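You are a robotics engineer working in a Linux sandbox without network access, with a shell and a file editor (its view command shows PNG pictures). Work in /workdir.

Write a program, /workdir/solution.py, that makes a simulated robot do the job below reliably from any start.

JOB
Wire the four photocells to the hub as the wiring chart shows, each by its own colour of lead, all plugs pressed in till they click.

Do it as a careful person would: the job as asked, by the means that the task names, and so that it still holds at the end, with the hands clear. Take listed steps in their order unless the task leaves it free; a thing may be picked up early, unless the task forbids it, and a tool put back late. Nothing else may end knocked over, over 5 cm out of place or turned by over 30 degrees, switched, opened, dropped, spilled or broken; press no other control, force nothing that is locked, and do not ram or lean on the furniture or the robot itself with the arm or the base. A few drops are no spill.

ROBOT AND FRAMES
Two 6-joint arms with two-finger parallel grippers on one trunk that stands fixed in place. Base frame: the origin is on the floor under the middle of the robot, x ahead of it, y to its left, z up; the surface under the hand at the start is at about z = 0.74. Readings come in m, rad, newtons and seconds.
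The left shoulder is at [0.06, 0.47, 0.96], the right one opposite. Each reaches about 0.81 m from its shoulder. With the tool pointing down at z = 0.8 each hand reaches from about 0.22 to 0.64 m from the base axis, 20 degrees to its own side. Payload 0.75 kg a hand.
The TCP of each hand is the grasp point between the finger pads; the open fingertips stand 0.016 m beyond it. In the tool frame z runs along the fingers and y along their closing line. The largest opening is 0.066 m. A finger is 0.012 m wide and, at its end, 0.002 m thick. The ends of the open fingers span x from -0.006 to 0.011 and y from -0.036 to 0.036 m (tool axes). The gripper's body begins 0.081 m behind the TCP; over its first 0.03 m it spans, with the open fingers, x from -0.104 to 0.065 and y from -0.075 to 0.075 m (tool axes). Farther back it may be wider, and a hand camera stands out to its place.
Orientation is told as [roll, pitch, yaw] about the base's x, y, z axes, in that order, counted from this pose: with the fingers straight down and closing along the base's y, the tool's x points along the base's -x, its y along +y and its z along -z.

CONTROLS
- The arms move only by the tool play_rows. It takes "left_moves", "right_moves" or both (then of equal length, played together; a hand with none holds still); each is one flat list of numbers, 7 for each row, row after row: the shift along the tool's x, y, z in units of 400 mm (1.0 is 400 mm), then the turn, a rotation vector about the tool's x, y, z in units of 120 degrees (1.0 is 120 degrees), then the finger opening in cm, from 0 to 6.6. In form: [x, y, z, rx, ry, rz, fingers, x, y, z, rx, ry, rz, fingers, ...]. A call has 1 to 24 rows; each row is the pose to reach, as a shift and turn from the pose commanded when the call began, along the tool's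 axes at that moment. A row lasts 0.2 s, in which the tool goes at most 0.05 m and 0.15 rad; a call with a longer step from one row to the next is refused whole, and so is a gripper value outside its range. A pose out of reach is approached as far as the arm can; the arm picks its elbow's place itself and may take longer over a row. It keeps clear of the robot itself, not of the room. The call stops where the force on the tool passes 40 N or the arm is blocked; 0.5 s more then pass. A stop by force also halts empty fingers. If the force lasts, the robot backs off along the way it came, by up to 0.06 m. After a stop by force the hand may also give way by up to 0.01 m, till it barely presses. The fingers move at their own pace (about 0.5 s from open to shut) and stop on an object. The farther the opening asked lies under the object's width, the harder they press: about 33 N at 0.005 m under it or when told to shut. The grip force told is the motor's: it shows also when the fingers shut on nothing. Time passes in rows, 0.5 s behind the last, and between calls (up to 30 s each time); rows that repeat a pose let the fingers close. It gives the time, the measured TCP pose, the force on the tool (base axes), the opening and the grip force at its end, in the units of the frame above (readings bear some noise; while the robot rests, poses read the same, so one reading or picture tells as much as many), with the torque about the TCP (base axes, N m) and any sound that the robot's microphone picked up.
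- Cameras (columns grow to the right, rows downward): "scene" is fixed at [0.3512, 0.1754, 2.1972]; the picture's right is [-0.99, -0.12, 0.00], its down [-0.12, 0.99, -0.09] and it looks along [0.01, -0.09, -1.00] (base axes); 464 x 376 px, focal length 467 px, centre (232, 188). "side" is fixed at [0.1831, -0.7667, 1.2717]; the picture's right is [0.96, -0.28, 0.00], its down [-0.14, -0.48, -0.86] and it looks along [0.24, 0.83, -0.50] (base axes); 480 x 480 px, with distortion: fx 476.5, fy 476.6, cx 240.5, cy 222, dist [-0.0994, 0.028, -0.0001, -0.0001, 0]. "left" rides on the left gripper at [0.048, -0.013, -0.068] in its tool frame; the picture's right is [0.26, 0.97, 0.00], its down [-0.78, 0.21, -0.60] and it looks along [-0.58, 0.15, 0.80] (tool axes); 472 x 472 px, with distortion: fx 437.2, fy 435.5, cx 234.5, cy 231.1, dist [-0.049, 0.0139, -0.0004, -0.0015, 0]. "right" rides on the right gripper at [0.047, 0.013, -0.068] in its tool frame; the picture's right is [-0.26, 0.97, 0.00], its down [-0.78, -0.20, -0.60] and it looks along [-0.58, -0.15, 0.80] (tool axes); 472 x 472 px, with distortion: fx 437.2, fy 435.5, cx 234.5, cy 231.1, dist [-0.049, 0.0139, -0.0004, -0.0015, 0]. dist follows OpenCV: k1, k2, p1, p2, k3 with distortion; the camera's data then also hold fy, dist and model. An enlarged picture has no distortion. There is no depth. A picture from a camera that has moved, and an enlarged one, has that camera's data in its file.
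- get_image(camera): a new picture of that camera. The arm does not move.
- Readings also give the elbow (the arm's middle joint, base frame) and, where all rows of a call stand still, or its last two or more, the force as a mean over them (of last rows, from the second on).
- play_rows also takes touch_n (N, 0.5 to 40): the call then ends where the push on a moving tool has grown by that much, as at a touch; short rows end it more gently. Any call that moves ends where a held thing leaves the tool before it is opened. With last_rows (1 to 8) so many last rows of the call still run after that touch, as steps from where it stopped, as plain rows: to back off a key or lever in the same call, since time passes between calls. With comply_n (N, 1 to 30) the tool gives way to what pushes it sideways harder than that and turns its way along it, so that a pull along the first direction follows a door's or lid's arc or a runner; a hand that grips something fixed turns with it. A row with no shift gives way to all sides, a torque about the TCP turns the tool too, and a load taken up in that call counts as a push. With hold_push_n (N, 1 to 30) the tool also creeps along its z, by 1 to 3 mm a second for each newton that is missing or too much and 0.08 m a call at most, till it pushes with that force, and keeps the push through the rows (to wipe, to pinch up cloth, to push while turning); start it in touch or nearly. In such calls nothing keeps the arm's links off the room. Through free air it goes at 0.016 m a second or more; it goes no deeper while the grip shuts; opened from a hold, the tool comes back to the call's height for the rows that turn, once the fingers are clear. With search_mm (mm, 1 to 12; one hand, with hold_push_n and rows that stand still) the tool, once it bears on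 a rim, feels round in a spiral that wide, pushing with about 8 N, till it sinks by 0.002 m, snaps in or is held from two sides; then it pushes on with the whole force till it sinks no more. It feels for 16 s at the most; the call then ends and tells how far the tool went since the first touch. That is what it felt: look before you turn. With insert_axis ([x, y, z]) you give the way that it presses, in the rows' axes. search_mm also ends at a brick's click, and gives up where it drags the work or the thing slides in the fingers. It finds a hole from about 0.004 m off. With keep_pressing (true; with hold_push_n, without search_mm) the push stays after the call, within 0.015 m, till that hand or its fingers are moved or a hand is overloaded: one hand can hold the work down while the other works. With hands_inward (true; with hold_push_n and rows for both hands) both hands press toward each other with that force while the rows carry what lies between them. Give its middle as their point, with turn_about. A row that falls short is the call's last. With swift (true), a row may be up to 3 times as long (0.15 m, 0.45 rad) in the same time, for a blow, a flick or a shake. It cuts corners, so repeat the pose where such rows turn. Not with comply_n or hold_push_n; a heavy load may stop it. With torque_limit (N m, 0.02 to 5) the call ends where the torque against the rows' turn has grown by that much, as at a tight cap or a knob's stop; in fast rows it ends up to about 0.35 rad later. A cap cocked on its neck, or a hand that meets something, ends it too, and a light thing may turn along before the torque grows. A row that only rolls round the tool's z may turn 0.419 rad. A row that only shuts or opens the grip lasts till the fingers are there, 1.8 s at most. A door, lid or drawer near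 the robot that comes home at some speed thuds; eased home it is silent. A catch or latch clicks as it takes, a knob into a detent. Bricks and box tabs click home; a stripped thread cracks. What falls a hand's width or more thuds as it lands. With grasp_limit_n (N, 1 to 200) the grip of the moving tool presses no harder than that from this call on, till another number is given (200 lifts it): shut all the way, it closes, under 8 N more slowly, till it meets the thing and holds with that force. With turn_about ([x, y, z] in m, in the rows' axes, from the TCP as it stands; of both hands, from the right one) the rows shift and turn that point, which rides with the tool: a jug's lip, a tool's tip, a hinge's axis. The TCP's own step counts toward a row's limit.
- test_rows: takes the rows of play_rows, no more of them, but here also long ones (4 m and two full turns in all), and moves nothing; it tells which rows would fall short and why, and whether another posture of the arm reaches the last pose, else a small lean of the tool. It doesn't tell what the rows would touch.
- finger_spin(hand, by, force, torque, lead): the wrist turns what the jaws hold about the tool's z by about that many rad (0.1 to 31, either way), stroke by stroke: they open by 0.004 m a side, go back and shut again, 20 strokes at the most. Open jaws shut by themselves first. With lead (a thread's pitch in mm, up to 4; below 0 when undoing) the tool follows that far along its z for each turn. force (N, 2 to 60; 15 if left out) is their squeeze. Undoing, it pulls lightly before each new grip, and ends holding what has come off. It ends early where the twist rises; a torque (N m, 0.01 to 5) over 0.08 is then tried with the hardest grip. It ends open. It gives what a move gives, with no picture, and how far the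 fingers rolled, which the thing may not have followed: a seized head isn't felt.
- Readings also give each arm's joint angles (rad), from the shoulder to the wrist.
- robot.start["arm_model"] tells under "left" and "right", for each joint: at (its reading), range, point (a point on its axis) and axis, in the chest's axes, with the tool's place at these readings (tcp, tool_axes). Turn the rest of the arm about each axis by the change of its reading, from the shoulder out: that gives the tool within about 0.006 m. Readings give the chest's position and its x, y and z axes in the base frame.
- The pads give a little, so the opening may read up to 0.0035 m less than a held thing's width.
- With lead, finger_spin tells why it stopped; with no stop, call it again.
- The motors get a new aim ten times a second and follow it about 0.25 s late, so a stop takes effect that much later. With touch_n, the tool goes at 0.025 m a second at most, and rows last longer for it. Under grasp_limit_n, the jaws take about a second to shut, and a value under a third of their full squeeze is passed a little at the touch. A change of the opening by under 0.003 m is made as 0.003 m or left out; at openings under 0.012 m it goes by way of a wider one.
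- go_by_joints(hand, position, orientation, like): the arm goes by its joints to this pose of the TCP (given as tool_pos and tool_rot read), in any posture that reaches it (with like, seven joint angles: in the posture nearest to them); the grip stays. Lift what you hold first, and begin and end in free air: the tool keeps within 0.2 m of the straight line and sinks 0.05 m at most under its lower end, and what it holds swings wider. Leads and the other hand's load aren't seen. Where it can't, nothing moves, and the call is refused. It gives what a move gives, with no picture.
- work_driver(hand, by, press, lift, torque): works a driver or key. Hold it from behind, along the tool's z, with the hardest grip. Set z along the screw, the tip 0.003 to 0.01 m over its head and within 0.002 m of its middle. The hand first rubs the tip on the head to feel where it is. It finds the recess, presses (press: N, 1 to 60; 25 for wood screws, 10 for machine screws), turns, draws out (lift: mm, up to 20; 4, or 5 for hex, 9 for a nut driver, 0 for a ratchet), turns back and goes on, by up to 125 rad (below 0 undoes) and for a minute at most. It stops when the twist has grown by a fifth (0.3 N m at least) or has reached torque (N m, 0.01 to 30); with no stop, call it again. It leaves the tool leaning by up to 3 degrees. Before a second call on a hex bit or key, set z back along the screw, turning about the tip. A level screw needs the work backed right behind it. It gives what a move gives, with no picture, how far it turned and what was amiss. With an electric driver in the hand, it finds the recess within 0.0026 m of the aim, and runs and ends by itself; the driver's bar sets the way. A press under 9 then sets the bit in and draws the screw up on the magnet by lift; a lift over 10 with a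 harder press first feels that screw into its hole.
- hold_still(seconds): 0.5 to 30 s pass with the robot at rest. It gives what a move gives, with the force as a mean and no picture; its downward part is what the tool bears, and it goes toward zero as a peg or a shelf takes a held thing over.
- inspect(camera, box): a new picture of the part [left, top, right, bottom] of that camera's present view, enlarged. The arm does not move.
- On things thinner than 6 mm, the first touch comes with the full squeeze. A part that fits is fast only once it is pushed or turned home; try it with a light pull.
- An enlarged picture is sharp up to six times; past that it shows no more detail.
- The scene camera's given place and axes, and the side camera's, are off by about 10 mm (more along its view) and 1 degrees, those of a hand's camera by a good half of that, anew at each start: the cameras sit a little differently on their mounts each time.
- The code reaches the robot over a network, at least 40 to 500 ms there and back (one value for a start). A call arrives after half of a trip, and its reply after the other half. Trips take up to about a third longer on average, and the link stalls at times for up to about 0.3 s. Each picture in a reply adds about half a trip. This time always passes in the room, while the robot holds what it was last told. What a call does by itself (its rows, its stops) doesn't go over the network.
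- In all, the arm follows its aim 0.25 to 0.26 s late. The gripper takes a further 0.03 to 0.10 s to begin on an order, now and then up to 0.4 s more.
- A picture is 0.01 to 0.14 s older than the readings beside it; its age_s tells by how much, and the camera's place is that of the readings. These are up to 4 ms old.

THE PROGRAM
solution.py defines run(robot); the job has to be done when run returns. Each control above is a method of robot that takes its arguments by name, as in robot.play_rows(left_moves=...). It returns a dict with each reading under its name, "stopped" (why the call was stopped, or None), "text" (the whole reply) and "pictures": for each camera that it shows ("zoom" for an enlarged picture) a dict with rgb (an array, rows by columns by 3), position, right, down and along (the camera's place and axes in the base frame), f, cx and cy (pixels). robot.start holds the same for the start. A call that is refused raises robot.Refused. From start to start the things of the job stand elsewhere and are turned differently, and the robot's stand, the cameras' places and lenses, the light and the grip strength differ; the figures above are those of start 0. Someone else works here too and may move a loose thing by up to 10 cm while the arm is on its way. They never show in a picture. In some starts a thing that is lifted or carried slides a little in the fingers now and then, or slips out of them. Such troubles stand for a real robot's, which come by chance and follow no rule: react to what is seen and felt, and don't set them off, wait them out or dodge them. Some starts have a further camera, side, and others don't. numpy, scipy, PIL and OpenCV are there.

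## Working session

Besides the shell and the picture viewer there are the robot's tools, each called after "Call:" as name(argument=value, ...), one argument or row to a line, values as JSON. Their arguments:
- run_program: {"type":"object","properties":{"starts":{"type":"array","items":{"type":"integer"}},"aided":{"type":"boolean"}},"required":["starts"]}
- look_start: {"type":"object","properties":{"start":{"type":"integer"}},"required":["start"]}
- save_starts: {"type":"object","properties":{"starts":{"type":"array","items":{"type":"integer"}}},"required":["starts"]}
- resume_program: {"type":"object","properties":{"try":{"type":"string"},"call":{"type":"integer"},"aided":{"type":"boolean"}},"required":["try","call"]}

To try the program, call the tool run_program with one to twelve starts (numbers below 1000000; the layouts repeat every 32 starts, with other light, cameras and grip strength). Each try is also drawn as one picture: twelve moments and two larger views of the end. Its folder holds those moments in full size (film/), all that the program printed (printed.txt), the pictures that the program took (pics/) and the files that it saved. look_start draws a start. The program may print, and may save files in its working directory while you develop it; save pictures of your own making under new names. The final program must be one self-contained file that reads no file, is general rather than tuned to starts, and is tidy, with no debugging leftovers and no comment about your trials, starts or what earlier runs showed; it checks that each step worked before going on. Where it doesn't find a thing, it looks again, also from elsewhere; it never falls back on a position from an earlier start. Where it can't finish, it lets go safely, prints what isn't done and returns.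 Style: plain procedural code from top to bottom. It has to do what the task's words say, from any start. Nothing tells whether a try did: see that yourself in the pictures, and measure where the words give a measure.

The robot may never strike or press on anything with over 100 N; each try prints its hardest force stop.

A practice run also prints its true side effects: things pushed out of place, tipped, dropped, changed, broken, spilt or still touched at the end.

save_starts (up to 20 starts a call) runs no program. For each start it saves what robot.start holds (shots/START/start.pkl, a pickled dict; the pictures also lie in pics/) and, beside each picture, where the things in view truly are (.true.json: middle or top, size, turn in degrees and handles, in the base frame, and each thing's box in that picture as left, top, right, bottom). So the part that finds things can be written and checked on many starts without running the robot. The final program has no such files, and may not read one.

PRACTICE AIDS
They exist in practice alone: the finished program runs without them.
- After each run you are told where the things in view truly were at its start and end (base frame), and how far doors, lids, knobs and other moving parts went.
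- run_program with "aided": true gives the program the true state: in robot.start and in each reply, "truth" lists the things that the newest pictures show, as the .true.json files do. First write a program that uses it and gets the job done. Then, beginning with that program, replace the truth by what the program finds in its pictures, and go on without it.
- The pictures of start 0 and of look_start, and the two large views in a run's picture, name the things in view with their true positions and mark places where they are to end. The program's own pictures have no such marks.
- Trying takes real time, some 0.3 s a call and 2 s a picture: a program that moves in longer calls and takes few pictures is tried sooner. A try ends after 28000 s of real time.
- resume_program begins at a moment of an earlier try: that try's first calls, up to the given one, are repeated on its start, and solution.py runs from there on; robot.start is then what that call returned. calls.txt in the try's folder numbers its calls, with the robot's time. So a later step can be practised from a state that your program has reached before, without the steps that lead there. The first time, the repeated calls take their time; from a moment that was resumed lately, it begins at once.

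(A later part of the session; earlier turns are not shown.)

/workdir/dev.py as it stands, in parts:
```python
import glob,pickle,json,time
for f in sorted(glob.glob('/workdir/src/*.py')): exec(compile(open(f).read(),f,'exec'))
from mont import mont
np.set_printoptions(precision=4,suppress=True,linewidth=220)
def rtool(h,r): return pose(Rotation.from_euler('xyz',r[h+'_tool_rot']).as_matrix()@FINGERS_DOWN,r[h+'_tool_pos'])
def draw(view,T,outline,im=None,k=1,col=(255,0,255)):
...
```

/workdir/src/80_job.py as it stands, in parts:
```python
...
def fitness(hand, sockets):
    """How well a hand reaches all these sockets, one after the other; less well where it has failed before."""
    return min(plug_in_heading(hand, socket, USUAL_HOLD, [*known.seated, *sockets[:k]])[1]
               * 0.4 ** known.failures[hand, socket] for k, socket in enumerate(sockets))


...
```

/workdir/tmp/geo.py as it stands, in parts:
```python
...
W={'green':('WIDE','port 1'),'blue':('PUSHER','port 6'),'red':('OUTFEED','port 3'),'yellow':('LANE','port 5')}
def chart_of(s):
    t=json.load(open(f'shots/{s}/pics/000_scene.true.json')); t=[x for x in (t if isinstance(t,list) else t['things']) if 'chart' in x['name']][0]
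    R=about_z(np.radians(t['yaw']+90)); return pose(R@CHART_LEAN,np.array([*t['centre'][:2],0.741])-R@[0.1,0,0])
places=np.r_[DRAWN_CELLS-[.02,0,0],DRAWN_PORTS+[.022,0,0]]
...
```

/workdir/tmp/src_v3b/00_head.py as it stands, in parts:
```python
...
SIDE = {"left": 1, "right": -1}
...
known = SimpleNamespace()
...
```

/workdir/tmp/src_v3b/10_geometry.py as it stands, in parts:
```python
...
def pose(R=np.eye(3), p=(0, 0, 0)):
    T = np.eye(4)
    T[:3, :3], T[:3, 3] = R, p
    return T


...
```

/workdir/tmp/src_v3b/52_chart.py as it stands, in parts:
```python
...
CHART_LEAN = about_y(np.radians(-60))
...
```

```bash
cd /workdir && cat src/70_steps.py
```

```text
# ---------------------------------------------------------------- taking hold of leads

ABOVE_CORDS = 1.06  # a cord that is plugged in at both ends can't be lifted higher
SHEDDING = [(0.12, 0, 0), (-0.06, 0, 1.2), (0.04, 0.09, 0.3), (0.04, -0.09, 0.3)]  # ahead, left, dip


def rise(hand, z):
    """Go straight up to a height. Over the rig the hand feels its way, and shakes off a cord that holds it back."""
    def goal():
        return shifted(tool(hand), (z - tool(hand)[2, 3]) * UP)

    if tool(hand)[2, 3] > z - 0.03:
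        return
    if not (known.seated and over_rig(hand)):
        move(hand, goal())
    elif not feel_toward(hand, goal()):
        camera, heading = known.mount[hand][:3, 3], np.arctan2(*tool(hand)[1::-1, 2])
        slack = apply(tool(hand), camera) - 0.03 * UP
        for ahead, left, dip in SHEDDING:
            R = aim(heading, dip)
            T = pose(R, slack + about_z(heading) @ [ahead, left, 0] - R @ camera)
            if ease(hand, T, known.opening[hand], known.seated) > 0:
                move_by(hand, (slack - apply(tool(hand), camera)) * UP, 0.01)
                feel_toward(hand, T)
                z = max(z, tool(hand)[2, 3] + 0.08)
                if feel_toward(hand, goal()):
                    return
        raise Trouble(f"a cord holds the {hand} hand back")


def backed_off(T, back, up=0.0):
    return shifted(T, up * UP - back * T[:3, 2])


def park(hand):
    rise(hand, ABOVE_CORDS if over_rig(hand) else 0.98)
    known.opening[hand] = OPEN
    move(hand, park_pose(hand))


def let_go(hand, opening=0.03):
    """Open the fingers and draw them off the lead: back, or straight up where they are low among the cords."""
    known.grip[hand] = None
    set_fingers(hand, opening)
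    if over_rig(hand) and tool(hand)[2, 3] < 0.93:
        rise(hand, ABOVE_CORDS)
    else:
        move(hand, backed_off(tool(hand), 0.07), 0.02)


def check_grip(hand):
    """Make sure that a hand still has what it took."""
    log("grip", hand, known.grip[hand], 1e3 * width(hand), known.last[hand + "_grip_force"])  #D
    if known.grip[hand] and width(hand) < EMPTY:
        known.grip[hand] = None
        raise Trouble(f"the {hand} hand has lost the lead")
    if known.grip[hand] == "plug" and width(hand) < 0.009:
        known.grip[hand] = "cord"
        raise Trouble(f"the {hand} hand holds the cord instead of the plug")


def note_grip(hand, thing, grip):
    """Note how a hand has shut on a plug or cord, which the fingers bring to the middle between them."""
    seen = inverse(tool(hand)) @ thing
    known.grip[hand] = grip
    known.held[hand] = frame_along(seen[:3, 2] * [1, 0, 1], seen[:3, 3] * [1, 0, 1])
    check_grip(hand)


def close_on(hand, thing, grip):
    set_fingers(hand, 0)
    note_grip(hand, thing, grip)


def places_to_hold(view, colour):
    """(grip, frame, how good) for the places at which a lead that lies in a view could be held."""
    plugs = [T for T in lying_plugs(view, colour) if clearance(T[None, :3, 3]) > 0.01]
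    cords = [T for T in lying_cords(view, colour) if clearance(T[None, :3, 3]) > 0.004]
    necks = [neck_of(view, colour, plug, cords) for plug in plugs]
    places = [("plug", T, 1) for T in plugs] + [("neck", T, 1) for T in necks if T is not None]
    for T in cords[::3]:
        from_end = min([np.linalg.norm(T[:3, 3] - plug[:3, 3]) for plug in plugs], default=0.1)
        places += [("cord", frame_along(s * T[:3, 2], T[:3, 3]), -4 * from_end) for s in (1, -1)]
    return places


def ways_to_pick(view, colour, wanted):
    """The ways to take a lead in a view off the table; wanted tells what each (hand, grip) is worth."""
    ways = []
    for grip, place, merit in places_to_hold(view, colour):
        for hand in SIDE:
            for lean in LEANS[grip] if (hand, grip) in wanted else []:
                grasp = lying_grasp(place, grip, lean)
                room = min(ease(hand, grasp, 0.026, known.seated), -strain(hand, shifted(grasp, 0.1 * UP)) / 0.2)
                if room > 0.1:
                    rating = min(room, 0.6) + merit + wanted[hand, grip] - abs(lean - LEANS[grip][0])
                    ways.append(SimpleNamespace(rating=rating, hand=hand, grip=grip, place=place, grasp=grasp))
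                if room > 0.6:
                    break
    return ways


def table_views():
    return [scene_view(np.array([0.4, y, TABLE_Z]), 0.55) for y in (0.42, 0, -0.42)]


def find_lead(colour, wanted):
    """The best way to pick up a lead, or None. The scene camera looks first, then the hands' cameras."""
    def fresh_ways(view):
        return [way for way in ways_to_pick(view, colour, wanted) if 2 > sum(
            np.linalg.norm(way.grasp[:3, 3] - place) < 0.03 for place in known.tried[colour])]

    ways = [way for view in table_views() for way in fresh_ways(view)]
    for hand in SIDE:
        if not ways:
            for x, y in ((0.36, 0.55), (0.22, 0.55), (0.22, 0.3), (0.36, 0.3), (0.24, 0.06)):
                move(hand, pose(aim(-0.3 * SIDE[hand], 1.85), [x, y * SIDE[hand], 1.0]))
                ways += fresh_ways(hand_view(hand))
            park(hand)
    return max(ways, key=lambda way: way.rating, default=None)


def pick_up(colour, way, wanted):
    """Take a lead off the table, after a close look at it."""
    hand, planned = way.hand, way
    known.tried[colour].append(way.grasp[:3, 3])
    log("pick", hand, way.grip, way.place[:3, 3], way.place[:3, 2], way.rating)  #D
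    above = shifted(way.grasp, 0.04 * way.place[:3, 2] * (way.grip != "plug") + 0.09 * UP)
    move(hand, shifted(above, 0.1 * UP))
    move(hand, above)
    ways = ways_to_pick(hand_view(hand), colour, {key: worth for key, worth in wanted.items() if key[0] == hand})
    if not ways:
        raise Trouble(f"the {colour} lead is no longer where it was")
    way = max(ways, key=lambda w: w.rating - 5 * np.linalg.norm(w.place[:3, 2:] - planned.place[:3, 2:]))
    log("pick", hand, way.grip, way.place[:3, 3], way.place[:3, 2], way.rating)  #D
    known.opening[hand] = 0.028 if way.grip == "plug" else 0.022
    move(hand, shifted(way.grasp, 0.07 * UP))
    settle(hand, shifted(way.grasp, 0.016 * UP), 0.002, 3)
    for depth in (0, 0.002):
        move(hand, shifted(way.grasp, -depth * UP), 0.005)
        log("pick error", tool(hand)[:3, 3] - way.grasp[:3, 3], known.last[hand + "_ft_force"])  #D
    close_on(hand, way.place, way.grip)
    move_by(hand, 0.06 * UP, 0.015)
    snap(hand, tag="picked")  #D
    rise(hand, 0.96)
    check_grip(hand)


def room_to_take(hand, plug, heading, holding):
    """How well a hand can take a plug that hangs under the other hand at a pose (as ease tells)."""
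    grasp = hanging_grasp(plug, heading, "plug")
    return min(hands_gap({hand: grasp, other(hand): holding}) / 0.025,
               *[ease(hand, backed_off(grasp, back), OPEN, known.seated) for back in (0, 0.1)])


def wait_for_plug(hand, plug, reach, holding):
    """Put an empty hand where it sees all within reach of an expected plug. Returns its heading."""
    known.opening[hand] = OPEN
    heading, _ = best_heading(hand, lambda h: room_to_take(hand, plug, h, holding))
    rise(hand, 0.95)
    move(hand, shifted(hanging_grasp(plug, heading, "plug"), 0.02 * UP - (0.06 + reach) * about_z(heading)[:, 0]))
    return heading


def still_plug(hand, colour, guess, reach, within):
    """Watch the plug that hangs within reach of a guess till it is still. Returns its pose, or None."""
    seen = []
    for look in range(14):
        rest(0.6)
        check_grip(other(hand))
        plug = hanging_plug(hand_view(hand), colour, guess, reach)
        if plug is not None:
            seen.append(plug)
        if len(seen) > 1 and np.linalg.norm(seen[-1][:3, 3] - seen[-2][:3, 3]) < within:
            return seen[-1]
        if look > 2 * len(seen) + 1:
            break
    return None


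def take_hanging(hand, colour, plug, heading, grip):
    """Close in on a hanging plug, looking again on the way, and take it or its neck."""
    forward = about_z(heading)[:, 0]
    known.opening[hand] = 0.046
    for back in (0.05, 0.025, 0.025):
        settle(hand, shifted(hanging_grasp(plug, heading, "plug"), -back * forward), 0.003, 2)
        before, plug = plug, still_plug(hand, colour, plug, 0.035, 0.0025)
        if plug is None:
            raise Trouble(f"the hanging {colour} plug is out of sight")
        if back < 0.03 and np.linalg.norm(plug[:3, 3] - before[:3, 3]) < 0.005:
            break
    log("drop", known.grip[other(hand)], tool(other(hand))[:3, 3] - plug[:3, 3])  #D
    grasp = hanging_grasp(plug, heading, grip)
    if ease(hand, grasp, 0.046, known.seated) < -0.4 or hands_gap({hand: grasp, other(hand): tool(other(hand))}) < 0.004:
        raise Trouble(f"the {colour} plug hangs out of reach")
    if grip == "neck":  # a bent cord may hang anywhere around the plug's axis
        known.opening[hand] = OPEN
        move(hand, shifted(grasp, -0.03 * forward))
    for deeper in (0, 0.014, -0.012) if grip == "neck" else (0,):
        settle(hand, shifted(grasp, deeper * forward), 0.0015, 3)
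        snap(hand, tag="to close")  #D
        log("gap", hands_gap({name: tool(name) for name in SIDE}))  #D
        opening = known.opening[hand]
        set_fingers(hand, 0)
        if width(hand) > EMPTY:
            break
        set_fingers(hand, opening)
    else:
        raise Trouble(f"the {hand} hand misses the hanging {colour} lead")
    note_grip(hand, plug, grip)


def take_far_end(hand, colour, grip):
    """The other hand lifts the lead till its far plug hangs free, and this hand takes that end."""
    holder, expected = other(hand), frame_along(-UP, HANDOVER)
    drops = [0.31, 0.22, 0.38] if known.grip[holder] == "cord" else [0.375, 0.29, 0.2]
    rise(holder, 0.96)
    if known.seated and over_rig(holder):  # the lead may lie under others
        move(holder, carrying_pose(holder, np.minimum(tool(holder)[:3, 3], [0.4, 1, 2])))
        rise(holder, 1.28)
    carry(holder, carrying_pose(holder, np.array([0.33, tool(holder)[1, 3], HANDOVER[2] + drops[0]])))
    heading = wait_for_plug(hand, expected, 0.075, tool(holder))
    for drop in drops:
        carry(holder, carrying_pose(holder, HANDOVER + [-0.02, 0.03 * SIDE[holder], drop]))
        plug = still_plug(hand, colour, expected, 0.085, 0.006)
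        if plug is not None:
            if known.grip[holder] == "neck" and tool(holder)[2, 3] - plug[2, 3] < 0.335:
                known.grip[holder] = "cord"
            take_hanging(hand, colour, plug, heading, grip)
            return
    raise Trouble(f"no {colour} plug hangs in view")


def turn_to_offer(hand, plug, heading):
    """How the other hand is to turn so that the plug under it is upright and this hand has room to take it."""
    now, upright = tool(other(hand)), turn_of(swing(plug[:3, 2], -UP))

    def rate(R):
        holding = pose(R @ now[:3, :3], now[:3, 3])
        turned = holding @ inverse(now) @ plug
        room = min(0.6, ease(other(hand), holding, 0, known.seated), room_to_take(hand, turned, heading, holding))
        return room - 0.7 * max(0.15, angle_between(turned[:3, 2], -UP)) - 0.1 * np.linalg.norm(turn_of(R))

    return max((about_z(yaw) @ turn(share * upright) for yaw in np.arange(-3, 4) * 0.2 for share in (0, 0.5, 1)),
               key=rate)


def take_near_end(hand, colour, socket):
    """Take the plug that hangs under the other hand, of a lead whose far end already sits in a socket."""
    holder, away = other(hand), (HANDOVER - socket_place(socket)) * [1, 1, 0]
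    place = socket_place(socket) + unit(away) * min(0.18, np.linalg.norm(away))
    place[2] = HANDOVER[2]
    expected, holding = frame_along(-UP, place), carrying_pose(holder, place + NECK * UP)
    heading = wait_for_plug(hand, expected, 0.05, holding)
    rise(holder, 1.0)
    move(holder, carrying_pose(holder, (socket_place(socket) + place) * [0.5, 0.5, 0] + 1.1 * UP))
    carry(holder, holding)
    for turns_left in (2, 1, 0):
        plug = still_plug(hand, colour, shifted(expected, 0.015 * UP), 0.075, 0.004)
        if plug is None:
            known.grip[holder] = "cord"
            raise Trouble(f"no {colour} plug hangs in view")
        R = turn_to_offer(hand, plug, heading)
        log("offer", np.degrees(heading), np.degrees(turn_of(R)).round(), room_to_take(hand, plug, heading, tool(holder)))  #D
        if not turns_left or np.allclose(R, np.eye(3)):
            break
        carry(holder, pose(R @ tool(holder)[:3, :3], tool(holder)[:3, 3]))
    take_hanging(hand, colour, plug, heading, "plug")


def put_below(hand):
    """Of two hands that hold a lead, bring this one below the other.

    They face each other all the way, so that the cord can't catch behind a gripper.
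    """
    apart = tool(hand)[:3, 3] - tool(other(hand))[:3, 3]
    if apart[2] > 0:
        half = min(0.14, 0.45 * np.linalg.norm(apart))
        middle = HANDOVER + (0.375 - half) * UP
        for angle in np.radians([45, 90, 135, 160]):
            out = half * np.array([0, SIDE[hand] * np.sin(angle), np.cos(angle)])
            glide({hand: carrying_pose(hand, middle + out), other(hand): carrying_pose(other(hand), middle - out)})
            TAG[0] = "swap"; scene_view(middle, 0.5); TAG[0] = ""  #D


def lay_down(hand, socket=None):
    """Lay a lead on the table: beside the rig if its other end sits in a socket, else on the hand's own side."""
    near = np.array([0.38, 0.33 * SIDE[hand], TABLE_Z]) if socket is None else socket_place(socket)
    spots = near * [1, 1, 0] + grid(np.arange(-0.21, 0.1, 0.03), np.arange(-0.24, 0.25, 0.03), [PLATE_Z])
    poses = [pose(aim(heading * -SIDE[hand], 0.8), spot + 0.045 * UP)
             for spot in spots if clearance(spot[None]) > 0.04 for heading in (0.3, 0.8, 1.3)]
    T = max(poses, key=lambda T: min(0.4, ease(hand, T, 0.03, known.seated)) - 2 * np.linalg.norm(T[:3, 3] - near))
    if socket is None:
        carry(hand, carrying_pose(hand, T[:3, 3] + [0, 0.1 * SIDE[hand], 0.45]))
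    else:
        move(hand, shifted(T, [-0.04, 0, 0.16]), 0.02)
    move(hand, T, 0.02)
    let_go(hand)
    park(hand)


def unplug(hand, colour, socket):
    """Pull a plug out of its socket again."""
    plugged = [name for name in known.seated if name != socket]
    plug = frame_along(-UP, socket_place(socket) + PLUG_FACE * UP)
    grasp = hanging_grasp(plug, plug_in_heading(hand, socket, USUAL_HOLD, plugged)[0], "plug")
    known.opening[hand] = 0.026
    move(hand, backed_off(grasp, 0.05, 0.1))
    move(hand, backed_off(grasp, 0.04))
    move(hand, backed_off(grasp, 0.01), 0.01)
    settle(hand, grasp)
    close_on(hand, plug, "plug")
    pops = known.sounds["pop"]
    bear_on(hand, known.held[hand][:3, 3], -np.arange(8, 35, 2), lambda _: known.sounds["pop"] > pops)
    if known.sounds["pop"] == pops:
        known.grip[hand] = None
        raise Trouble(f"the {colour} plug does not come out of {socket}")
    del known.seated[socket]
    move_by(hand, 0.03 * UP, 0.01)
```

```bash
cd /workdir && cat src/75_plugging.py src/80_job.py; cat exp/dbg.py exp/job.py exp/e17.py; cat tb.sh tr.sh
```

```text
# ---------------------------------------------------------------- plugging in

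IN_HOLE = 0.0033  # a pin that stands on a socket's rim gets less deep than this
OFFSETS = 0.001 * np.array([(0, 0), (0, 0), (2.2, 0), (-2.2, 0), (0, 2.2), (0, -2.2), (4, 1), (-4, -1)])


def pin_depth(hand, socket):
    return socket_place(socket)[2] - apply(tool(hand) @ known.held[hand], PLUG_TIP * UP)[2]


def pin_in_hole(hand, socket):
    miss = apply(tool(hand) @ known.held[hand], PLUG_TIP * UP) - socket_place(socket)
    log("no click", 1e3 * miss)  #D
    return pin_depth(hand, socket) > IN_HOLE and np.hypot(*miss[:2]) < 0.005


def press(hand, point, forces, hopeless):
    """Press down ever harder till there is a click or it is hopeless(force). Tells whether it clicked."""
    clicks = known.sounds["snap"]

    def done(force):
        log("  press", force, (1e3 * (apply(tool(hand), point) - first)).round(1), known.last[hand + "_ft_force"], known.last.get("heard"))  #D
        return known.sounds["snap"] > clicks or hopeless(force)

    first = apply(tool(hand), point)  #D
    bear_on(hand, point, forces, done)
    return known.sounds["snap"] > clicks


def press_by_boot(hand, socket):
    """Press a plug that is part way in by its boot, where the fingers can't slide down it. Tells if it clicked."""
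    corner, before = FINGERTIPS[1], tool(hand)
    plug, R = before @ known.held[hand], before[:3, :3]
    boot = socket_place(socket) + (PLUG_TIP + PLUG_FACE + 0.002 - pin_depth(hand, socket)) * UP
    goal = pose(R, boot + 0.005 * unit(R[:, 2] * [1, 1, 0]) - R @ corner)
    known.grip[hand] = None
    set_fingers(hand, 0.02)
    move(hand, shifted(goal, 0.003 * UP), 0.01)
    settle(hand, goal, 0.001)
    set_fingers(hand, 0)
    log("boot", 1e3 * width(hand))  #D
    snap(hand, tag="boot")  #D
    if width(hand) > 0.003 and press(hand, corner, np.arange(8, 33, 4),
                                     lambda _: apply(tool(hand), corner)[2] < boot[2] - 0.012):
        return True
    set_fingers(hand, 0.024)
    settle(hand, before)
    close_on(hand, plug, "plug")
    return False


def clear_socket(hand, colour, socket, heading):
    """Draw the pin out of a socket, and with it brush off any cord that lies there."""
    bear_on(hand, known.held[hand][:3, 3], -np.arange(4, 29, 4), lambda _: pin_depth(hand, socket) < 0)
    place = socket_place(socket)
    move(hand, upright_pose(known.held[hand], place + 0.022 * UP, heading), 0.01)
    check_grip(hand)
    held = held_plug(hand, colour)
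    for out in 0.018 * level_directions(6):
        stroke = [upright_pose(held, place + step, heading)
                  for step in (0.0015 * UP, out + 0.0015 * UP, out - 0.006 * UP, out + 0.01 * UP, 0.01 * UP)]
        if ease(hand, stroke[2], 0.012, known.seated) > 0:
            settle(hand, stroke[0])
            look(hand, place, socket)  #D
            for T in stroke[1:]:
                move(hand, T, 0.008)


def try_socket(hand, colour, socket, heading, offset):
    """Lower the held plug onto a socket, offset (ahead, left) from its middle, and press. Tells if it clicked."""
    place = socket_place(socket) + about_z(heading)[:, :2] @ offset
    move(hand, upright_pose(known.held[hand], place + 0.022 * UP, heading), 0.015)
    check_grip(hand)
    held = held_plug(hand, colour)
    tip = apply(held, PLUG_TIP * UP)
    move(hand, upright_pose(held, place + 0.011 * UP, heading))
    settle(hand, upright_pose(held, place + 0.005 * UP, heading), 0.001, 4)
    log("tip error", 1e3 * (apply(tool(hand), tip) - place))  #D
    look(hand, place, socket)  #D
    clicks = known.sounds["snap"]
    for height in (0.001, -0.003):
        move(hand, upright_pose(held, place + height * UP, heading), 0.002)
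        log("tip error", 1e3 * (apply(tool(hand), tip) - place), known.last[hand + "_ft_force"])  #D
    if known.sounds["snap"] > clicks or press(hand, tip, (4, 8, 11, 14, 17, 20, 20), lambda force: (
            force > 7 and not IN_HOLE < pin_depth(hand, socket) < 0.013)):
        return True
    check_grip(hand)
    held_plug(hand, colour, free=False)
    return False


def plug_in(hand, colour, socket):
    """Press the held plug into a socket till it clicks; the other hand follows if it holds the lead too."""
    held, place, helper = known.held[hand], socket_place(socket), other(hand)
    heading, rating = plug_in_heading(hand, socket, held, known.seated)
    log("plug in", hand, socket, np.degrees(heading), rating)  #D
    known.failures[hand, socket] += 1
    rise(hand, 0.95)
    for tip, lean in ((place * [1, 1, 0] + (PLATE_Z + 0.17) * UP, 0.7), (place + 0.022 * UP, 0.6)):
        goals = {hand: upright_pose(held, tip, heading)}
        if known.grip[helper]:
            goals[helper] = escort_pose(helper, goals[hand], lean)
        glide(goals, 0.025)
    misses = jams = 0
    while not try_socket(hand, colour, socket, heading, OFFSETS[misses]):
        if not pin_in_hole(hand, socket):
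            misses += 1
            move_by(hand, 0.012 * UP, 0.005)
        elif jams and press_by_boot(hand, socket):
            break
        else:
            jams += 1
            clear_socket(hand, colour, socket, heading)
        if misses == len(OFFSETS) or jams == 4:
            raise Trouble(f"the {colour} plug does not go into {socket}")
    known.seated[socket] = colour
    known.failures[hand, socket] -= 1
    log("CLICK", socket, OFFSETS[misses], jams)  #D
    let_go(hand, 0.024)


# ---------------------------------------------------------------- the job

ROUNDS = 4  # how often the work on one lead is begun at the most


def fitness(hand, sockets):
    """How well a hand reaches all these sockets, one after the other; less well where it has failed before."""
    return min(plug_in_heading(hand, socket, USUAL_HOLD, [*known.seated, *sockets[:k]])[1]
               * 0.4 ** known.failures[hand, socket] for k, socket in enumerate(sockets))


def holds_well(hand, colour, socket):
    """Whether a hand holds its plug so that it can press it into a socket."""
    held = held_plug(hand, colour)
    reach = max(np.cross(FINGERTIPS - held[:3, 3], held[:3, 2])[:, 1])
    rating = plug_in_heading(hand, socket, held, known.seated)[1]
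    log("hold", reach, rating)  #D
    return rating > 0.1 and reach > 0.003


def first_end_step(colour, socket, able):
    """With both ends free: one hand that is able is to hold a plug, and the other the neck of the other plug."""
    holders = [hand for hand in SIDE if known.grip[hand]]
    plugger = next((hand for hand in able if known.grip[hand] == "plug"), None)
    if plugger and known.grip[other(plugger)] == "neck":
        put_below(plugger)
        if holds_well(plugger, colour, socket):
            plug_in(plugger, colour, socket)
        else:
            let_go(plugger)
    elif len(holders) == 2:
        loser = other(plugger) if plugger else max(SIDE, key=lambda hand: (known.grip[hand] != "neck", hand in able))
        put_below(loser)
        let_go(loser)
    elif holders:
        free = other(holders[0])
        take_far_end(free, colour, "plug" if free in able and not plugger else "neck")
    else:
        wanted = {(hand, grip): 0.4 * (other(hand) in able) for hand in SIDE for grip in ("neck", "cord")}
        wanted.update({(hand, "plug"): 0.3 for hand in able})
        way = find_lead(colour, wanted)
        if way is None:
            raise Trouble(f"the {colour} lead is nowhere to be picked up")
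        pick_up(colour, way, wanted)


def second_end_step(colour, filled, socket, able):
    """With one end in its socket: a hand that is able is to hold the other plug."""
    holders = [hand for hand in SIDE if known.grip[hand]]
    plugger = next((hand for hand in able if known.grip[hand] == "plug"), None)
    if plugger and known.grip[other(plugger)]:
        loser = other(plugger) if holds_well(plugger, colour, socket) else plugger
        let_go(loser)
        park(loser)
    elif plugger:
        plug_in(plugger, colour, socket)
    elif len(holders) == 2:
        let_go(able[0])
    elif holders and other(holders[0]) in able and known.grip[holders[0]] == "neck":
        take_near_end(other(holders[0]), colour, filled)
    elif holders:
        lay_down(holders[0], filled)
    else:
        wanted = {way: 0 for hand in able for way in ((hand, "plug"), (other(hand), "neck"))}
        way = find_lead(colour, wanted)
        if way is None:
            unplug(max(SIDE, key=lambda hand: fitness(hand, [filled])), colour, filled)
        else:
            pick_up(colour, way, wanted)


def recover():
    """After a trouble: see what the hands still hold, and clear the empty ones away."""
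    rest()
    for hand in SIDE:
        with suppress(Trouble):
            check_grip(hand)
    for hand in SIDE:
        if not known.grip[hand] and np.linalg.norm(tool(hand)[:3, 3] - park_pose(hand)[:3, 3]) > 0.05:
            let_go(hand)
            park(hand)


def wire(colour, sockets):
    """Join two sockets with the lead of one colour, a step at a time as things stand."""
    troubles = 0
    for _ in range(24):
        empty = [socket for socket in sockets if socket not in known.seated]
        if not empty:
            return
        rated = {hand: fitness(hand, empty) for hand in SIDE}
        able = [hand for hand in sorted(SIDE, key=rated.get, reverse=True)
                if rated[hand] >= min(0.35, max(rated.values()))]
        log("STEP", colour, able, known.grip, empty)  #D
        try:
            if len(empty) == 2:
                first_end_step(colour, empty[0], able)
            else:
                second_end_step(colour, sockets[empty[0] == sockets[0]], empty[0], able)
        except Trouble as trouble:
            log("TROUBLE", trouble)  #D
            shot("trouble", 0.8)  #D
            troubles += 1
            if troubles == 3:
                raise
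            recover()
    raise Trouble(f"no end to the work on the {colour} lead")


def clear_hands(sockets=()):
    """Put down the lead for these sockets if a hand still holds it, and park the hands."""
    filled = next((socket for socket in sockets if socket in known.seated), None)
    with suppress(Trouble):
        recover()
        holders = sorted((hand for hand in SIDE if known.grip[hand]), key=lambda hand: tool(hand)[2, 3])
        for hand in holders[:-1]:
            let_go(hand)
            park(hand)
        for hand in holders[-1:]:
            lay_down(hand, filled)
    for hand in SIDE:
        with suppress(Trouble):
            if known.grip[hand]:
                let_go(hand)
            park(hand)


def check_seated():
    """Look whether every plug that has clicked still stands in its socket; one that doesn't is to be done again."""
    if any(over_rig(hand) for hand in SIDE):
        return
    view = scene_view(apply(known.rig, [0.05, 0, 0]), 0.45)
    body = grid([-0.004, 0, 0.004], [-0.004, 0, 0.004], [0.016, 0.022, 0.028])
    for socket, colour in list(known.seated.items()):
        if nearest(colour_share(view, colour), project(view, socket_place(socket) + body)).mean() < 0.08:
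            log("PULLED", socket)  #D
            del known.seated[socket]


def next_lead(colours, wiring):
    """Which of these leads to wire next.

    The inner photocells come first, since cords later crowd them; then the lead that lies nearest to the rig.
    """
    def distance(colour):
        return min([clearance_from_rig(place[None, :3, 3]) for view in views
                    for _, place, _ in places_to_hold(view, colour)], default=1)

    views = table_views()
    return min(colours, key=lambda colour: (abs(SOCKETS[wiring[colour][0]][1]), distance(colour)))


def run(robot):
    begin(robot)
    try:
        survey()
        wiring = read_chart()
    except Trouble as trouble:
        clear_hands()
        print(f"Nothing is wired: {trouble}.")
        return
    show_calibration(); save_state("state0.pkl")  #D
    rounds = Counter()
    while True:
        check_seated()
        unwired = [colour for colour in COLOURS if not known.seated.keys() >= set(wiring[colour])]
        fewest = min([rounds[colour] for colour in unwired], default=ROUNDS)
        if fewest == ROUNDS:
            break
        colour = next_lead([colour for colour in unwired if rounds[colour] // 2 == fewest // 2], wiring)
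        rounds[colour] += 1
        try:
            wire(colour, wiring[colour])
        except Trouble as trouble:
            print(f"The {colour} lead is put down again: {trouble}.")
        clear_hands(wiring[colour])
    for colour in unwired:
        print(f"Not done: the {colour} lead from {wiring[colour][0]} to {wiring[colour][1]}.")
    if not unwired:
        log("ALL DONE")  #D
        print("All four photocells are wired; each plug clicked home.")


# ======== development helpers (not part of the final program)
import pickle, time, os
np.set_printoptions(precision=4, suppress=True, linewidth=200)
LOG = []
def truth(name, r=None):
    return [t for t in (r or known.last).get('truth', []) if t['name'] == name]
def true_plugs(c, r=None):
    out = []
    for t in truth(c + ' plug', r):
        yaw, tilt = np.radians([t.get('yaw', 0), t.get('tilt', 0)])
        out.append((np.array(t['centre']), t.get('yaw'), t.get('tilt')))
    return out
def say(h, tag=''):
    r = known.last; T = tool(h)
    print(tag, r['time_s'], T[:3, 3], 'z', T[:3, 2].round(3), 'F', r[h + '_ft_force'], 'w', r[h + '_width'], r[h + '_grip_force'], r['stopped'] or '')
def extra(r=None):
    r = r or known.last
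    log('   ', {k: v for k, v in r.items() if k not in ('text', 'truth', 'pictures', 'time_s', 'stopped') and not k.startswith(('left_', 'right_', 'chest')) and 'joints allow' not in k})
def snap(cam, box=None, tag=''):
    r = known.robot.inspect(camera=cam, box=[int(b) for b in box]) if box is not None else known.robot.get_image(camera=cam)
    p = r['pictures']['zoom' if box is not None else cam]
    LOG.append(dict(cam=cam, tag=tag, pic=p, truth=r.get('truth'), tool={h: tool(h) for h in SIDE}, width={h: width(h) for h in SIDE}))
    return r
def around(cam, X, size, tag=''):
    c = known.cams[cam]; d = np.array(X) - c['position']; z = d @ c['along']
    u = c['cx'] + c['f'] * (d @ c['right']) / z; v = c['cy'] + c['f'] * (d @ c['down']) / z
    H, W = c['rgb'].shape[:2]
    u = np.clip(u, size / 2, W - size / 2); v = np.clip(v, size / 2, H - size / 2)
    return snap(cam, [u - size / 2, v - size / 2, u + size / 2, v + size / 2], tag)
def dump():
    pickle.dump(LOG, open('log.pkl', 'wb'))
    save_state()
def save_state(name='state.pkl'):
    pickle.dump({k: v for k, v in vars(known).items() if k not in ('robot',)}, open(name, 'wb'))
def show_calibration():
    log('rig', known.rig[:3, 3], turn_of(known.rig[:3, :3])[2], 'rms', calibrate(), 'sightings', len(known.sightings))
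    for h in SIDE: log(h, np.degrees(known.offsets[h]).round(2), known.mount[h][:3, 3])
def resume(robot, path):
    vars(known).update(pickle.load(open(path, 'rb')))
    known.robot = robot
    rest()
OUT = open('trace.txt', 'w')
def log(*a):
    print(round(known.last['time_s']), *[np.round(x, 3) if isinstance(x, float) else x for x in a], file=OUT, flush=True)

TAG = ['']
_take = take
def take(camera, box=None):
    p = _take(camera, box)
    LOG.append(dict(cam=camera, tag=TAG[0], pic=dict(p, rgb=cv2.imencode('.png', p['rgb'])[1]), t=known.last['time_s'], tool={h: tool(h) for h in SIDE},
                    width={h: width(h) for h in SIDE}, held=dict(getattr(known, 'held', {})), seated=dict(known.seated)))
    return p
def snap(cam, tag=''):
    TAG[0]=tag; take(cam); TAG[0]=''
def look(h,place,tag):
    u=np.clip(project(dict(known.lens[h],pose=tool(h)@known.mount[h]),place+0.006*UP),80,390)
    TAG[0]='look '+tag; take(h,[*(u-80),*(u+80)]); TAG[0]=''
def shot(tag,span=0.45):
    TAG[0]='shot '+tag; scene_view(apply(known.rig,[0.05,0,0]),span); TAG[0]=''

STEPS = []
_log = log
def log(*a):
    _log(*a)
    if a and a[0] in ('STEP', 'plug in', 'MARK'):
        STEPS.append(pickle.loads(pickle.dumps({k: v for k, v in vars(known).items() if k not in ('robot', 'lens', 'scene', 'last', 'sightings')} | dict(t=known.last['time_s']))))
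        pickle.dump(STEPS, open('steps.pkl', 'wb'))
def resume_step(robot, run):
    """state0.pkl plus the last step's state before the moment resumed"""
    vars(known).update(pickle.load(open(f'/workdir/runs/{run}/state0.pkl', 'rb')))
    known.robot = robot; r = robot.hold_still(seconds=0.5)
    vars(known).update([s for s in pickle.load(open(f'/workdir/runs/{run}/steps.pkl', 'rb')) if s['t'] <= r['time_s']][-1])
    keep(r); save_state('state0.pkl')
_run = run
def run(robot):
    try:
        _run(robot)
    except Exception as e:
        import traceback; traceback.print_exc(file=OUT); print('CRASH',repr(e))
    finally:
        dump()
def F(tag): log(tag,tool('right')[:3,3],tool('right')[:3,2],known.last['right_ft_force'],known.last['right_wrist_torque'],read_joints('right'))
_pr=[None]
def feel(T,n):
    move_by('right',0.02*UP,0.01); F('lead-in')
    real=known.robot.play_rows
    class P:
        Refused=known.robot.Refused
        def play_rows(s,**k): return real(touch_n=n,**k)
    r=known.robot; known.robot=P()
    try: move('right',T,0.01); return True
    except Trouble as t: return False
    finally: known.robot=r
def run(robot):
    try:
        resume_step(robot, '029_start12'); known.seated['PUSHER']='blue'
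        known.opening['right']=0; known.opening['left']=0
        set_fingers('right',0.024); F('open'); T0=tool('right')
        move('right',backed_off(tool('right'),0.05),0.02); F('back'); shot('back',0.35)
        ok=feel(shifted(tool('right'),0.11*UP),4); F('up %s'%ok); shot('up',0.35)
        if not ok:
            move_by('right',-0.02*UP,0.01); F('eased')
            T=tool('right'); cam=np.array([0.048,0,-0.08]); c=apply(T,cam); h=np.arctan2(T[1,2],T[0,2])
            for dip,fw in ((0.4,0.04),(0.2,0.08),(0,0.12)):
                R=aim(h,dip); G=pose(R,c+fw*about_z(h)[:,0]-R@cam); log('strain',strain('right',G),clearance(apply(G,hand_points('right',0.024)),known.seated)); move('right',G,0.02); F('tilt')
            shot('tilted',0.35)
            ok=feel(shifted(tool('right'),0.1*UP),4); F('up %s'%ok); shot('up',0.35)
    except Exception as e:
        import traceback; traceback.print_exc(file=OUT); print('FAILED',repr(e))
    finally:
        dump()
#!/bin/sh
# tb.sh RUN : troubles of each start of a run
for d in runs/$1_start*; do printf "%s: " ${d#runs/}; grep -E "TROUBLE|no click|boot|ALL DONE|PULLED|Error|HEARD [^Ns]" $d/trace.txt | sed -E 's/\(the readings.*//; s/; the commanded.*//; s/ STOP None//' | cut -c1-110 | tr '\n' '|'; echo; done
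#!/bin/sh
# tr.sh RUN : short story of each start of a run
for d in runs/$1_start*; do echo "== $d"; grep -E "STEP|TROUBLE|CLICK|no click|boot|ALL DONE|STOP [a-zA-Z]{5}" $d/trace.txt | sed -E "s/\{'left': '?([A-Za-z]+)'?, 'right': '?([A-Za-z]+)'?\}/\1,\2/; s/\['//g; s/'\]//g; s/', '/+/g; s/\(the readings.*//; s/STEP //; s/None/-/g" | cut -c1-${W:-150} | tr '\n' '|' ; echo; done
```

```bash
cd /workdir && python - <<'E'
import re
s=open('tmp/geo.py').read()
s=s.replace("""    t=json.load(open(f'shots/{s}/pics/000_scene.true.json')); t=[x for x in (t if isinstance(t,list) else t['things']) if 'chart' in x['name']][0]
""","""    import glob
    ts=[json.load(open(f)) for f in glob.glob(f'shots/{s}/pics/*.true.json')]; t=[x for t in ts for x in (t if isinstance(t,list) else t['things']) if 'chart' in x['name']]
    if not t: return pose(CHART_LEAN,np.array([rigs[s][0]+.2,rigs[s][1],0.741]))
    t=t[0]
""")
open('tmp/geo.py','w').write(s)
E
time python tmp/geo.py
```

```text
0 rig [0.4  0.08] views 2 ease 1.00 | g l0.76(-5,-70) | b l0.68(-10,-20) r0.57(25,20) | r l0.38(-25,-20) r0.68(75,30) | y l0.68(-65,-20) 
1 rig [0.35 0.03] views 2 ease 1.00 | g l0.68(-10,-20) r0.63(25,35) | b l0.68(-15,-30) r0.68(15,25) | r l0.54(-30,-25) r0.68(80,30) | y l0.67(-70,-30) 
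2 rig [0.36 0.13] views 1 ease 1.00 | g l0.76(-5,-90) | b l0.68(-10,-25) r0.42(30,25) | r l0.55(5,-15) r0.51(80,40) | y l0.68(-60,-25) 
3 rig [0.4  0.03] views 2 ease 1.00 | g l0.68(-10,-20) r0.40(30,35) | b l0.68(-15,-25) r0.68(15,20) | r r0.68(75,25) | y l0.68(-70,-25) 
4 rig [ 0.3  -0.02] views 2 ease 1.00 | g l0.73(-20,-90) r0.73(20,100) | b l0.71(-25,-100) r0.74(15,95) | r l0.20(-40,-45) | y r0.52(30,-35) 
5 rig [ 0.35 -0.02] views 2 ease 1.00 | g l0.68(-15,-25) r0.68(20,30) | b l0.68(-25,-30) r0.68(10,25) | r r0.68(75,25) | y l0.68(-75,-30) r0.49(30,-15) 
6 rig [0.4  0.03] views 2 ease 1.00 
7 rig [ 0.4  -0.07] views 2 ease 1.00 | g l0.58(-20,-20) r0.68(10,25) | b r0.76(5,70) | r r0.68(65,20) | y l0.50(-75,-35) r0.47(25,-15) 
8 rig [ 0.35 -0.02] views 1 ease 1.00 
9 rig [0.35 0.03] views 2 ease 1.00 
10 rig [ 0.45 -0.07] views 2 ease 1.00 | g r0.63(15,20) | b r0.76(5,70) | r r0.68(65,15) | y l0.27(-70,-40)st0.02 
11 rig [0.35 0.03] views 2 ease 1.00 
12 rig [ 0.35 -0.07] views 1 ease 1.00 | g l0.68(-20,-25) r0.66(15,30) | b l0.37(-35,-40) r0.75(10,85) | r r0.68(65,25) | y l0.68(-80,-35) r0.47(25,-15) 
13 rig [0.4  0.03] views 2 ease 1.00 
14 rig [0.4  0.08] views 2 ease 1.00 
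15 rig [0.35 0.13] views 2 ease 0.51 
16 rig [0.45 0.08] views 2 ease 0.94 | g l0.76(0,-70) | b l0.68(-10,-20) | r r0.49(70,30) | y l0.68(-60,-15) 
17 rig [0.4  0.13] views 2 ease -0.73 | g l0.77(0,-75) | b l0.68(-5,-20) | r l0.50(0,-15) | y l0.68(-60,-20) 
18 rig [ 0.35 -0.02] views 2 ease 1.00 
19 rig [0.3  0.08] views 1 ease 1.00 | g l0.74(-15,-105) r0.52(35,95) | b l0.73(-20,-100) r0.71(25,95) | r l0.46(-30,40) | y l0.15(-65,-45) 
20 rig [0.35 0.03] views 2 ease 1.00 
21 rig [ 0.4  -0.02] views 2 ease 1.00 | g l0.68(-15,-20) r0.68(20,25) | b l0.44(-25,-30) r0.68(10,20) | r r0.68(70,20) | y l0.68(-75,-25) 
22 rig [ 0.35 -0.02] views 2 ease 1.00 
23 rig [ 0.35 -0.07] views 2 ease 1.00 
24 rig [0.45 0.08] views 2 ease 0.86 
25 rig [ 0.4  -0.07] views 2 ease 1.00 
26 rig [0.4  0.08] views 1 ease 1.00 
27 rig [ 0.35 -0.07] views 2 ease 1.00 
28 rig [ 0.35 -0.02] views 2 ease 1.00 
29 rig [0.35 0.13] views 2 ease 0.33 
30 rig [0.4  0.08] views 2 ease 1.00 
31 rig [ 0.35 -0.02] views 1 ease 1.00 
real	0m15.425s
user	0m15.481s
sys	0m0.064s
```

```bash
cd /workdir && cat > tmp/geo2.py <<'E'
exec(open('tmp/geo.py').read().split('seen=set()')[0])
from itertools import permutations
from functools import lru_cache
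seen=set()
for s in range(32):
    key=tuple(np.round(rigs[s][:2]/0.05+[0,.4]))
    if key in seen: continue
    seen.add(key); known.rig=pose(p=rigs[s]); known.chart=chart_of(s)
    @lru_cache(None)
    def f(c,before):
        known.seated={k:b for b in before for k in W[b]}
        return max((fitness(h,W[c]),h) for h in SIDE)
    rows=[]
    for p in permutations(W):
        r=[f(c,frozenset(p[:i])) for i,c in enumerate(p)]
        rows.append((round(min(x[0] for x in r),2),round(sum(x[0] for x in r),2),' '.join(f'{c[0]}{x[1][0]}{x[0]:.2f}' for c,x in zip(p,r))))
    rows.sort(reverse=True)
    print(s,rigs[s][:2].round(2),' | '.join(r[2] for r in rows[:4]))
E
time python tmp/geo2.py
```

```text
0 [0.4  0.08] gl0.76 rr0.68 bl0.68 yl0.68 | gl0.76 bl0.68 yl0.68 rr0.68 | gl0.76 bl0.68 rr0.68 yl0.68 | bl0.68 yl0.68 gl0.76 rr0.68
1 [0.35 0.03] yl0.67 gl0.68 br0.68 rr0.68 | yl0.67 br0.68 gl0.68 rr0.68 | rr0.68 gl0.68 bl0.68 yl0.67 | rr0.68 bl0.68 gl0.68 yl0.67
2 [0.36 0.13] rl0.74 gl0.73 bl0.68 yl0.68 | rl0.74 bl0.68 gl0.73 yl0.68 | gl0.76 rl0.68 bl0.68 yl0.68 | rl0.74 gl0.73 yl0.68 bl0.58
3 [0.4  0.03] yl0.68 gl0.68 br0.68 rr0.68 | yl0.68 br0.68 gl0.68 rr0.68 | rr0.68 gl0.68 br0.68 yl0.68 | rr0.68 br0.68 gl0.68 yl0.68
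4 [ 0.3  -0.02] rr0.74 br0.74 yr0.68 gl0.63 | rr0.74 yr0.70 gl0.63 br0.58 | rr0.74 yr0.70 br0.58 gl0.63 | rr0.74 gl0.76 br0.74 yr0.52
5 [ 0.35 -0.02] yl0.68 gr0.68 br0.68 rr0.68 | yl0.68 br0.68 gr0.68 rr0.68 | rr0.68 gr0.68 br0.68 yl0.68 | gr0.68 yl0.68 br0.68 rr0.68
7 [ 0.4  -0.07] br0.76 yr0.56 gr0.68 rr0.68 | yr0.56 gr0.68 br0.73 rr0.68 | yr0.56 br0.73 gr0.68 rr0.68 | br0.76 yr0.56 rr0.68 gr0.59
10 [ 0.45 -0.07] rr0.76 gr0.68 br0.68 yl0.27 | gr0.63 rr0.76 br0.68 yl0.27 | gr0.63 br0.76 yl0.27 rr0.68 | gr0.63 br0.76 rr0.68 yl0.27
12 [ 0.35 -0.07] gl0.68 br0.75 yl0.68 rr0.68 | gl0.68 br0.75 rr0.68 yl0.68 | br0.75 yl0.68 gl0.68 rr0.68 | br0.75 rr0.68 gl0.68 yl0.68
16 [0.45 0.08] bl0.68 yl0.76 gl0.76 rr0.49 | gl0.76 bl0.68 yl0.68 rr0.49 | gl0.76 bl0.68 rr0.49 yl0.68 | bl0.68 gl0.76 yl0.68 rr0.49
17 [0.4  0.13] rl0.74 gl0.71 bl0.68 yl0.68 | rl0.74 bl0.68 gl0.71 yl0.68 | gl0.77 rl0.68 bl0.68 yl0.68 | yl0.68 rl0.74 bl0.68 gl0.65
19 [0.3  0.08] yl0.75 gl0.74 br0.77 rl0.50 | yl0.75 br0.77 gl0.74 rl0.50 | bl0.73 yl0.75 gl0.74 rl0.50 | gl0.74 yl0.69 br0.77 rl0.50
21 [ 0.4  -0.02] yl0.68 gr0.68 br0.68 rr0.68 | yl0.68 br0.68 gr0.68 rr0.68 | rr0.68 gr0.68 br0.68 yl0.68 | rr0.68 br0.68 gl0.68 yl0.68
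real	0m58.670s
user	0m58.753s
sys	0m0.044s
```

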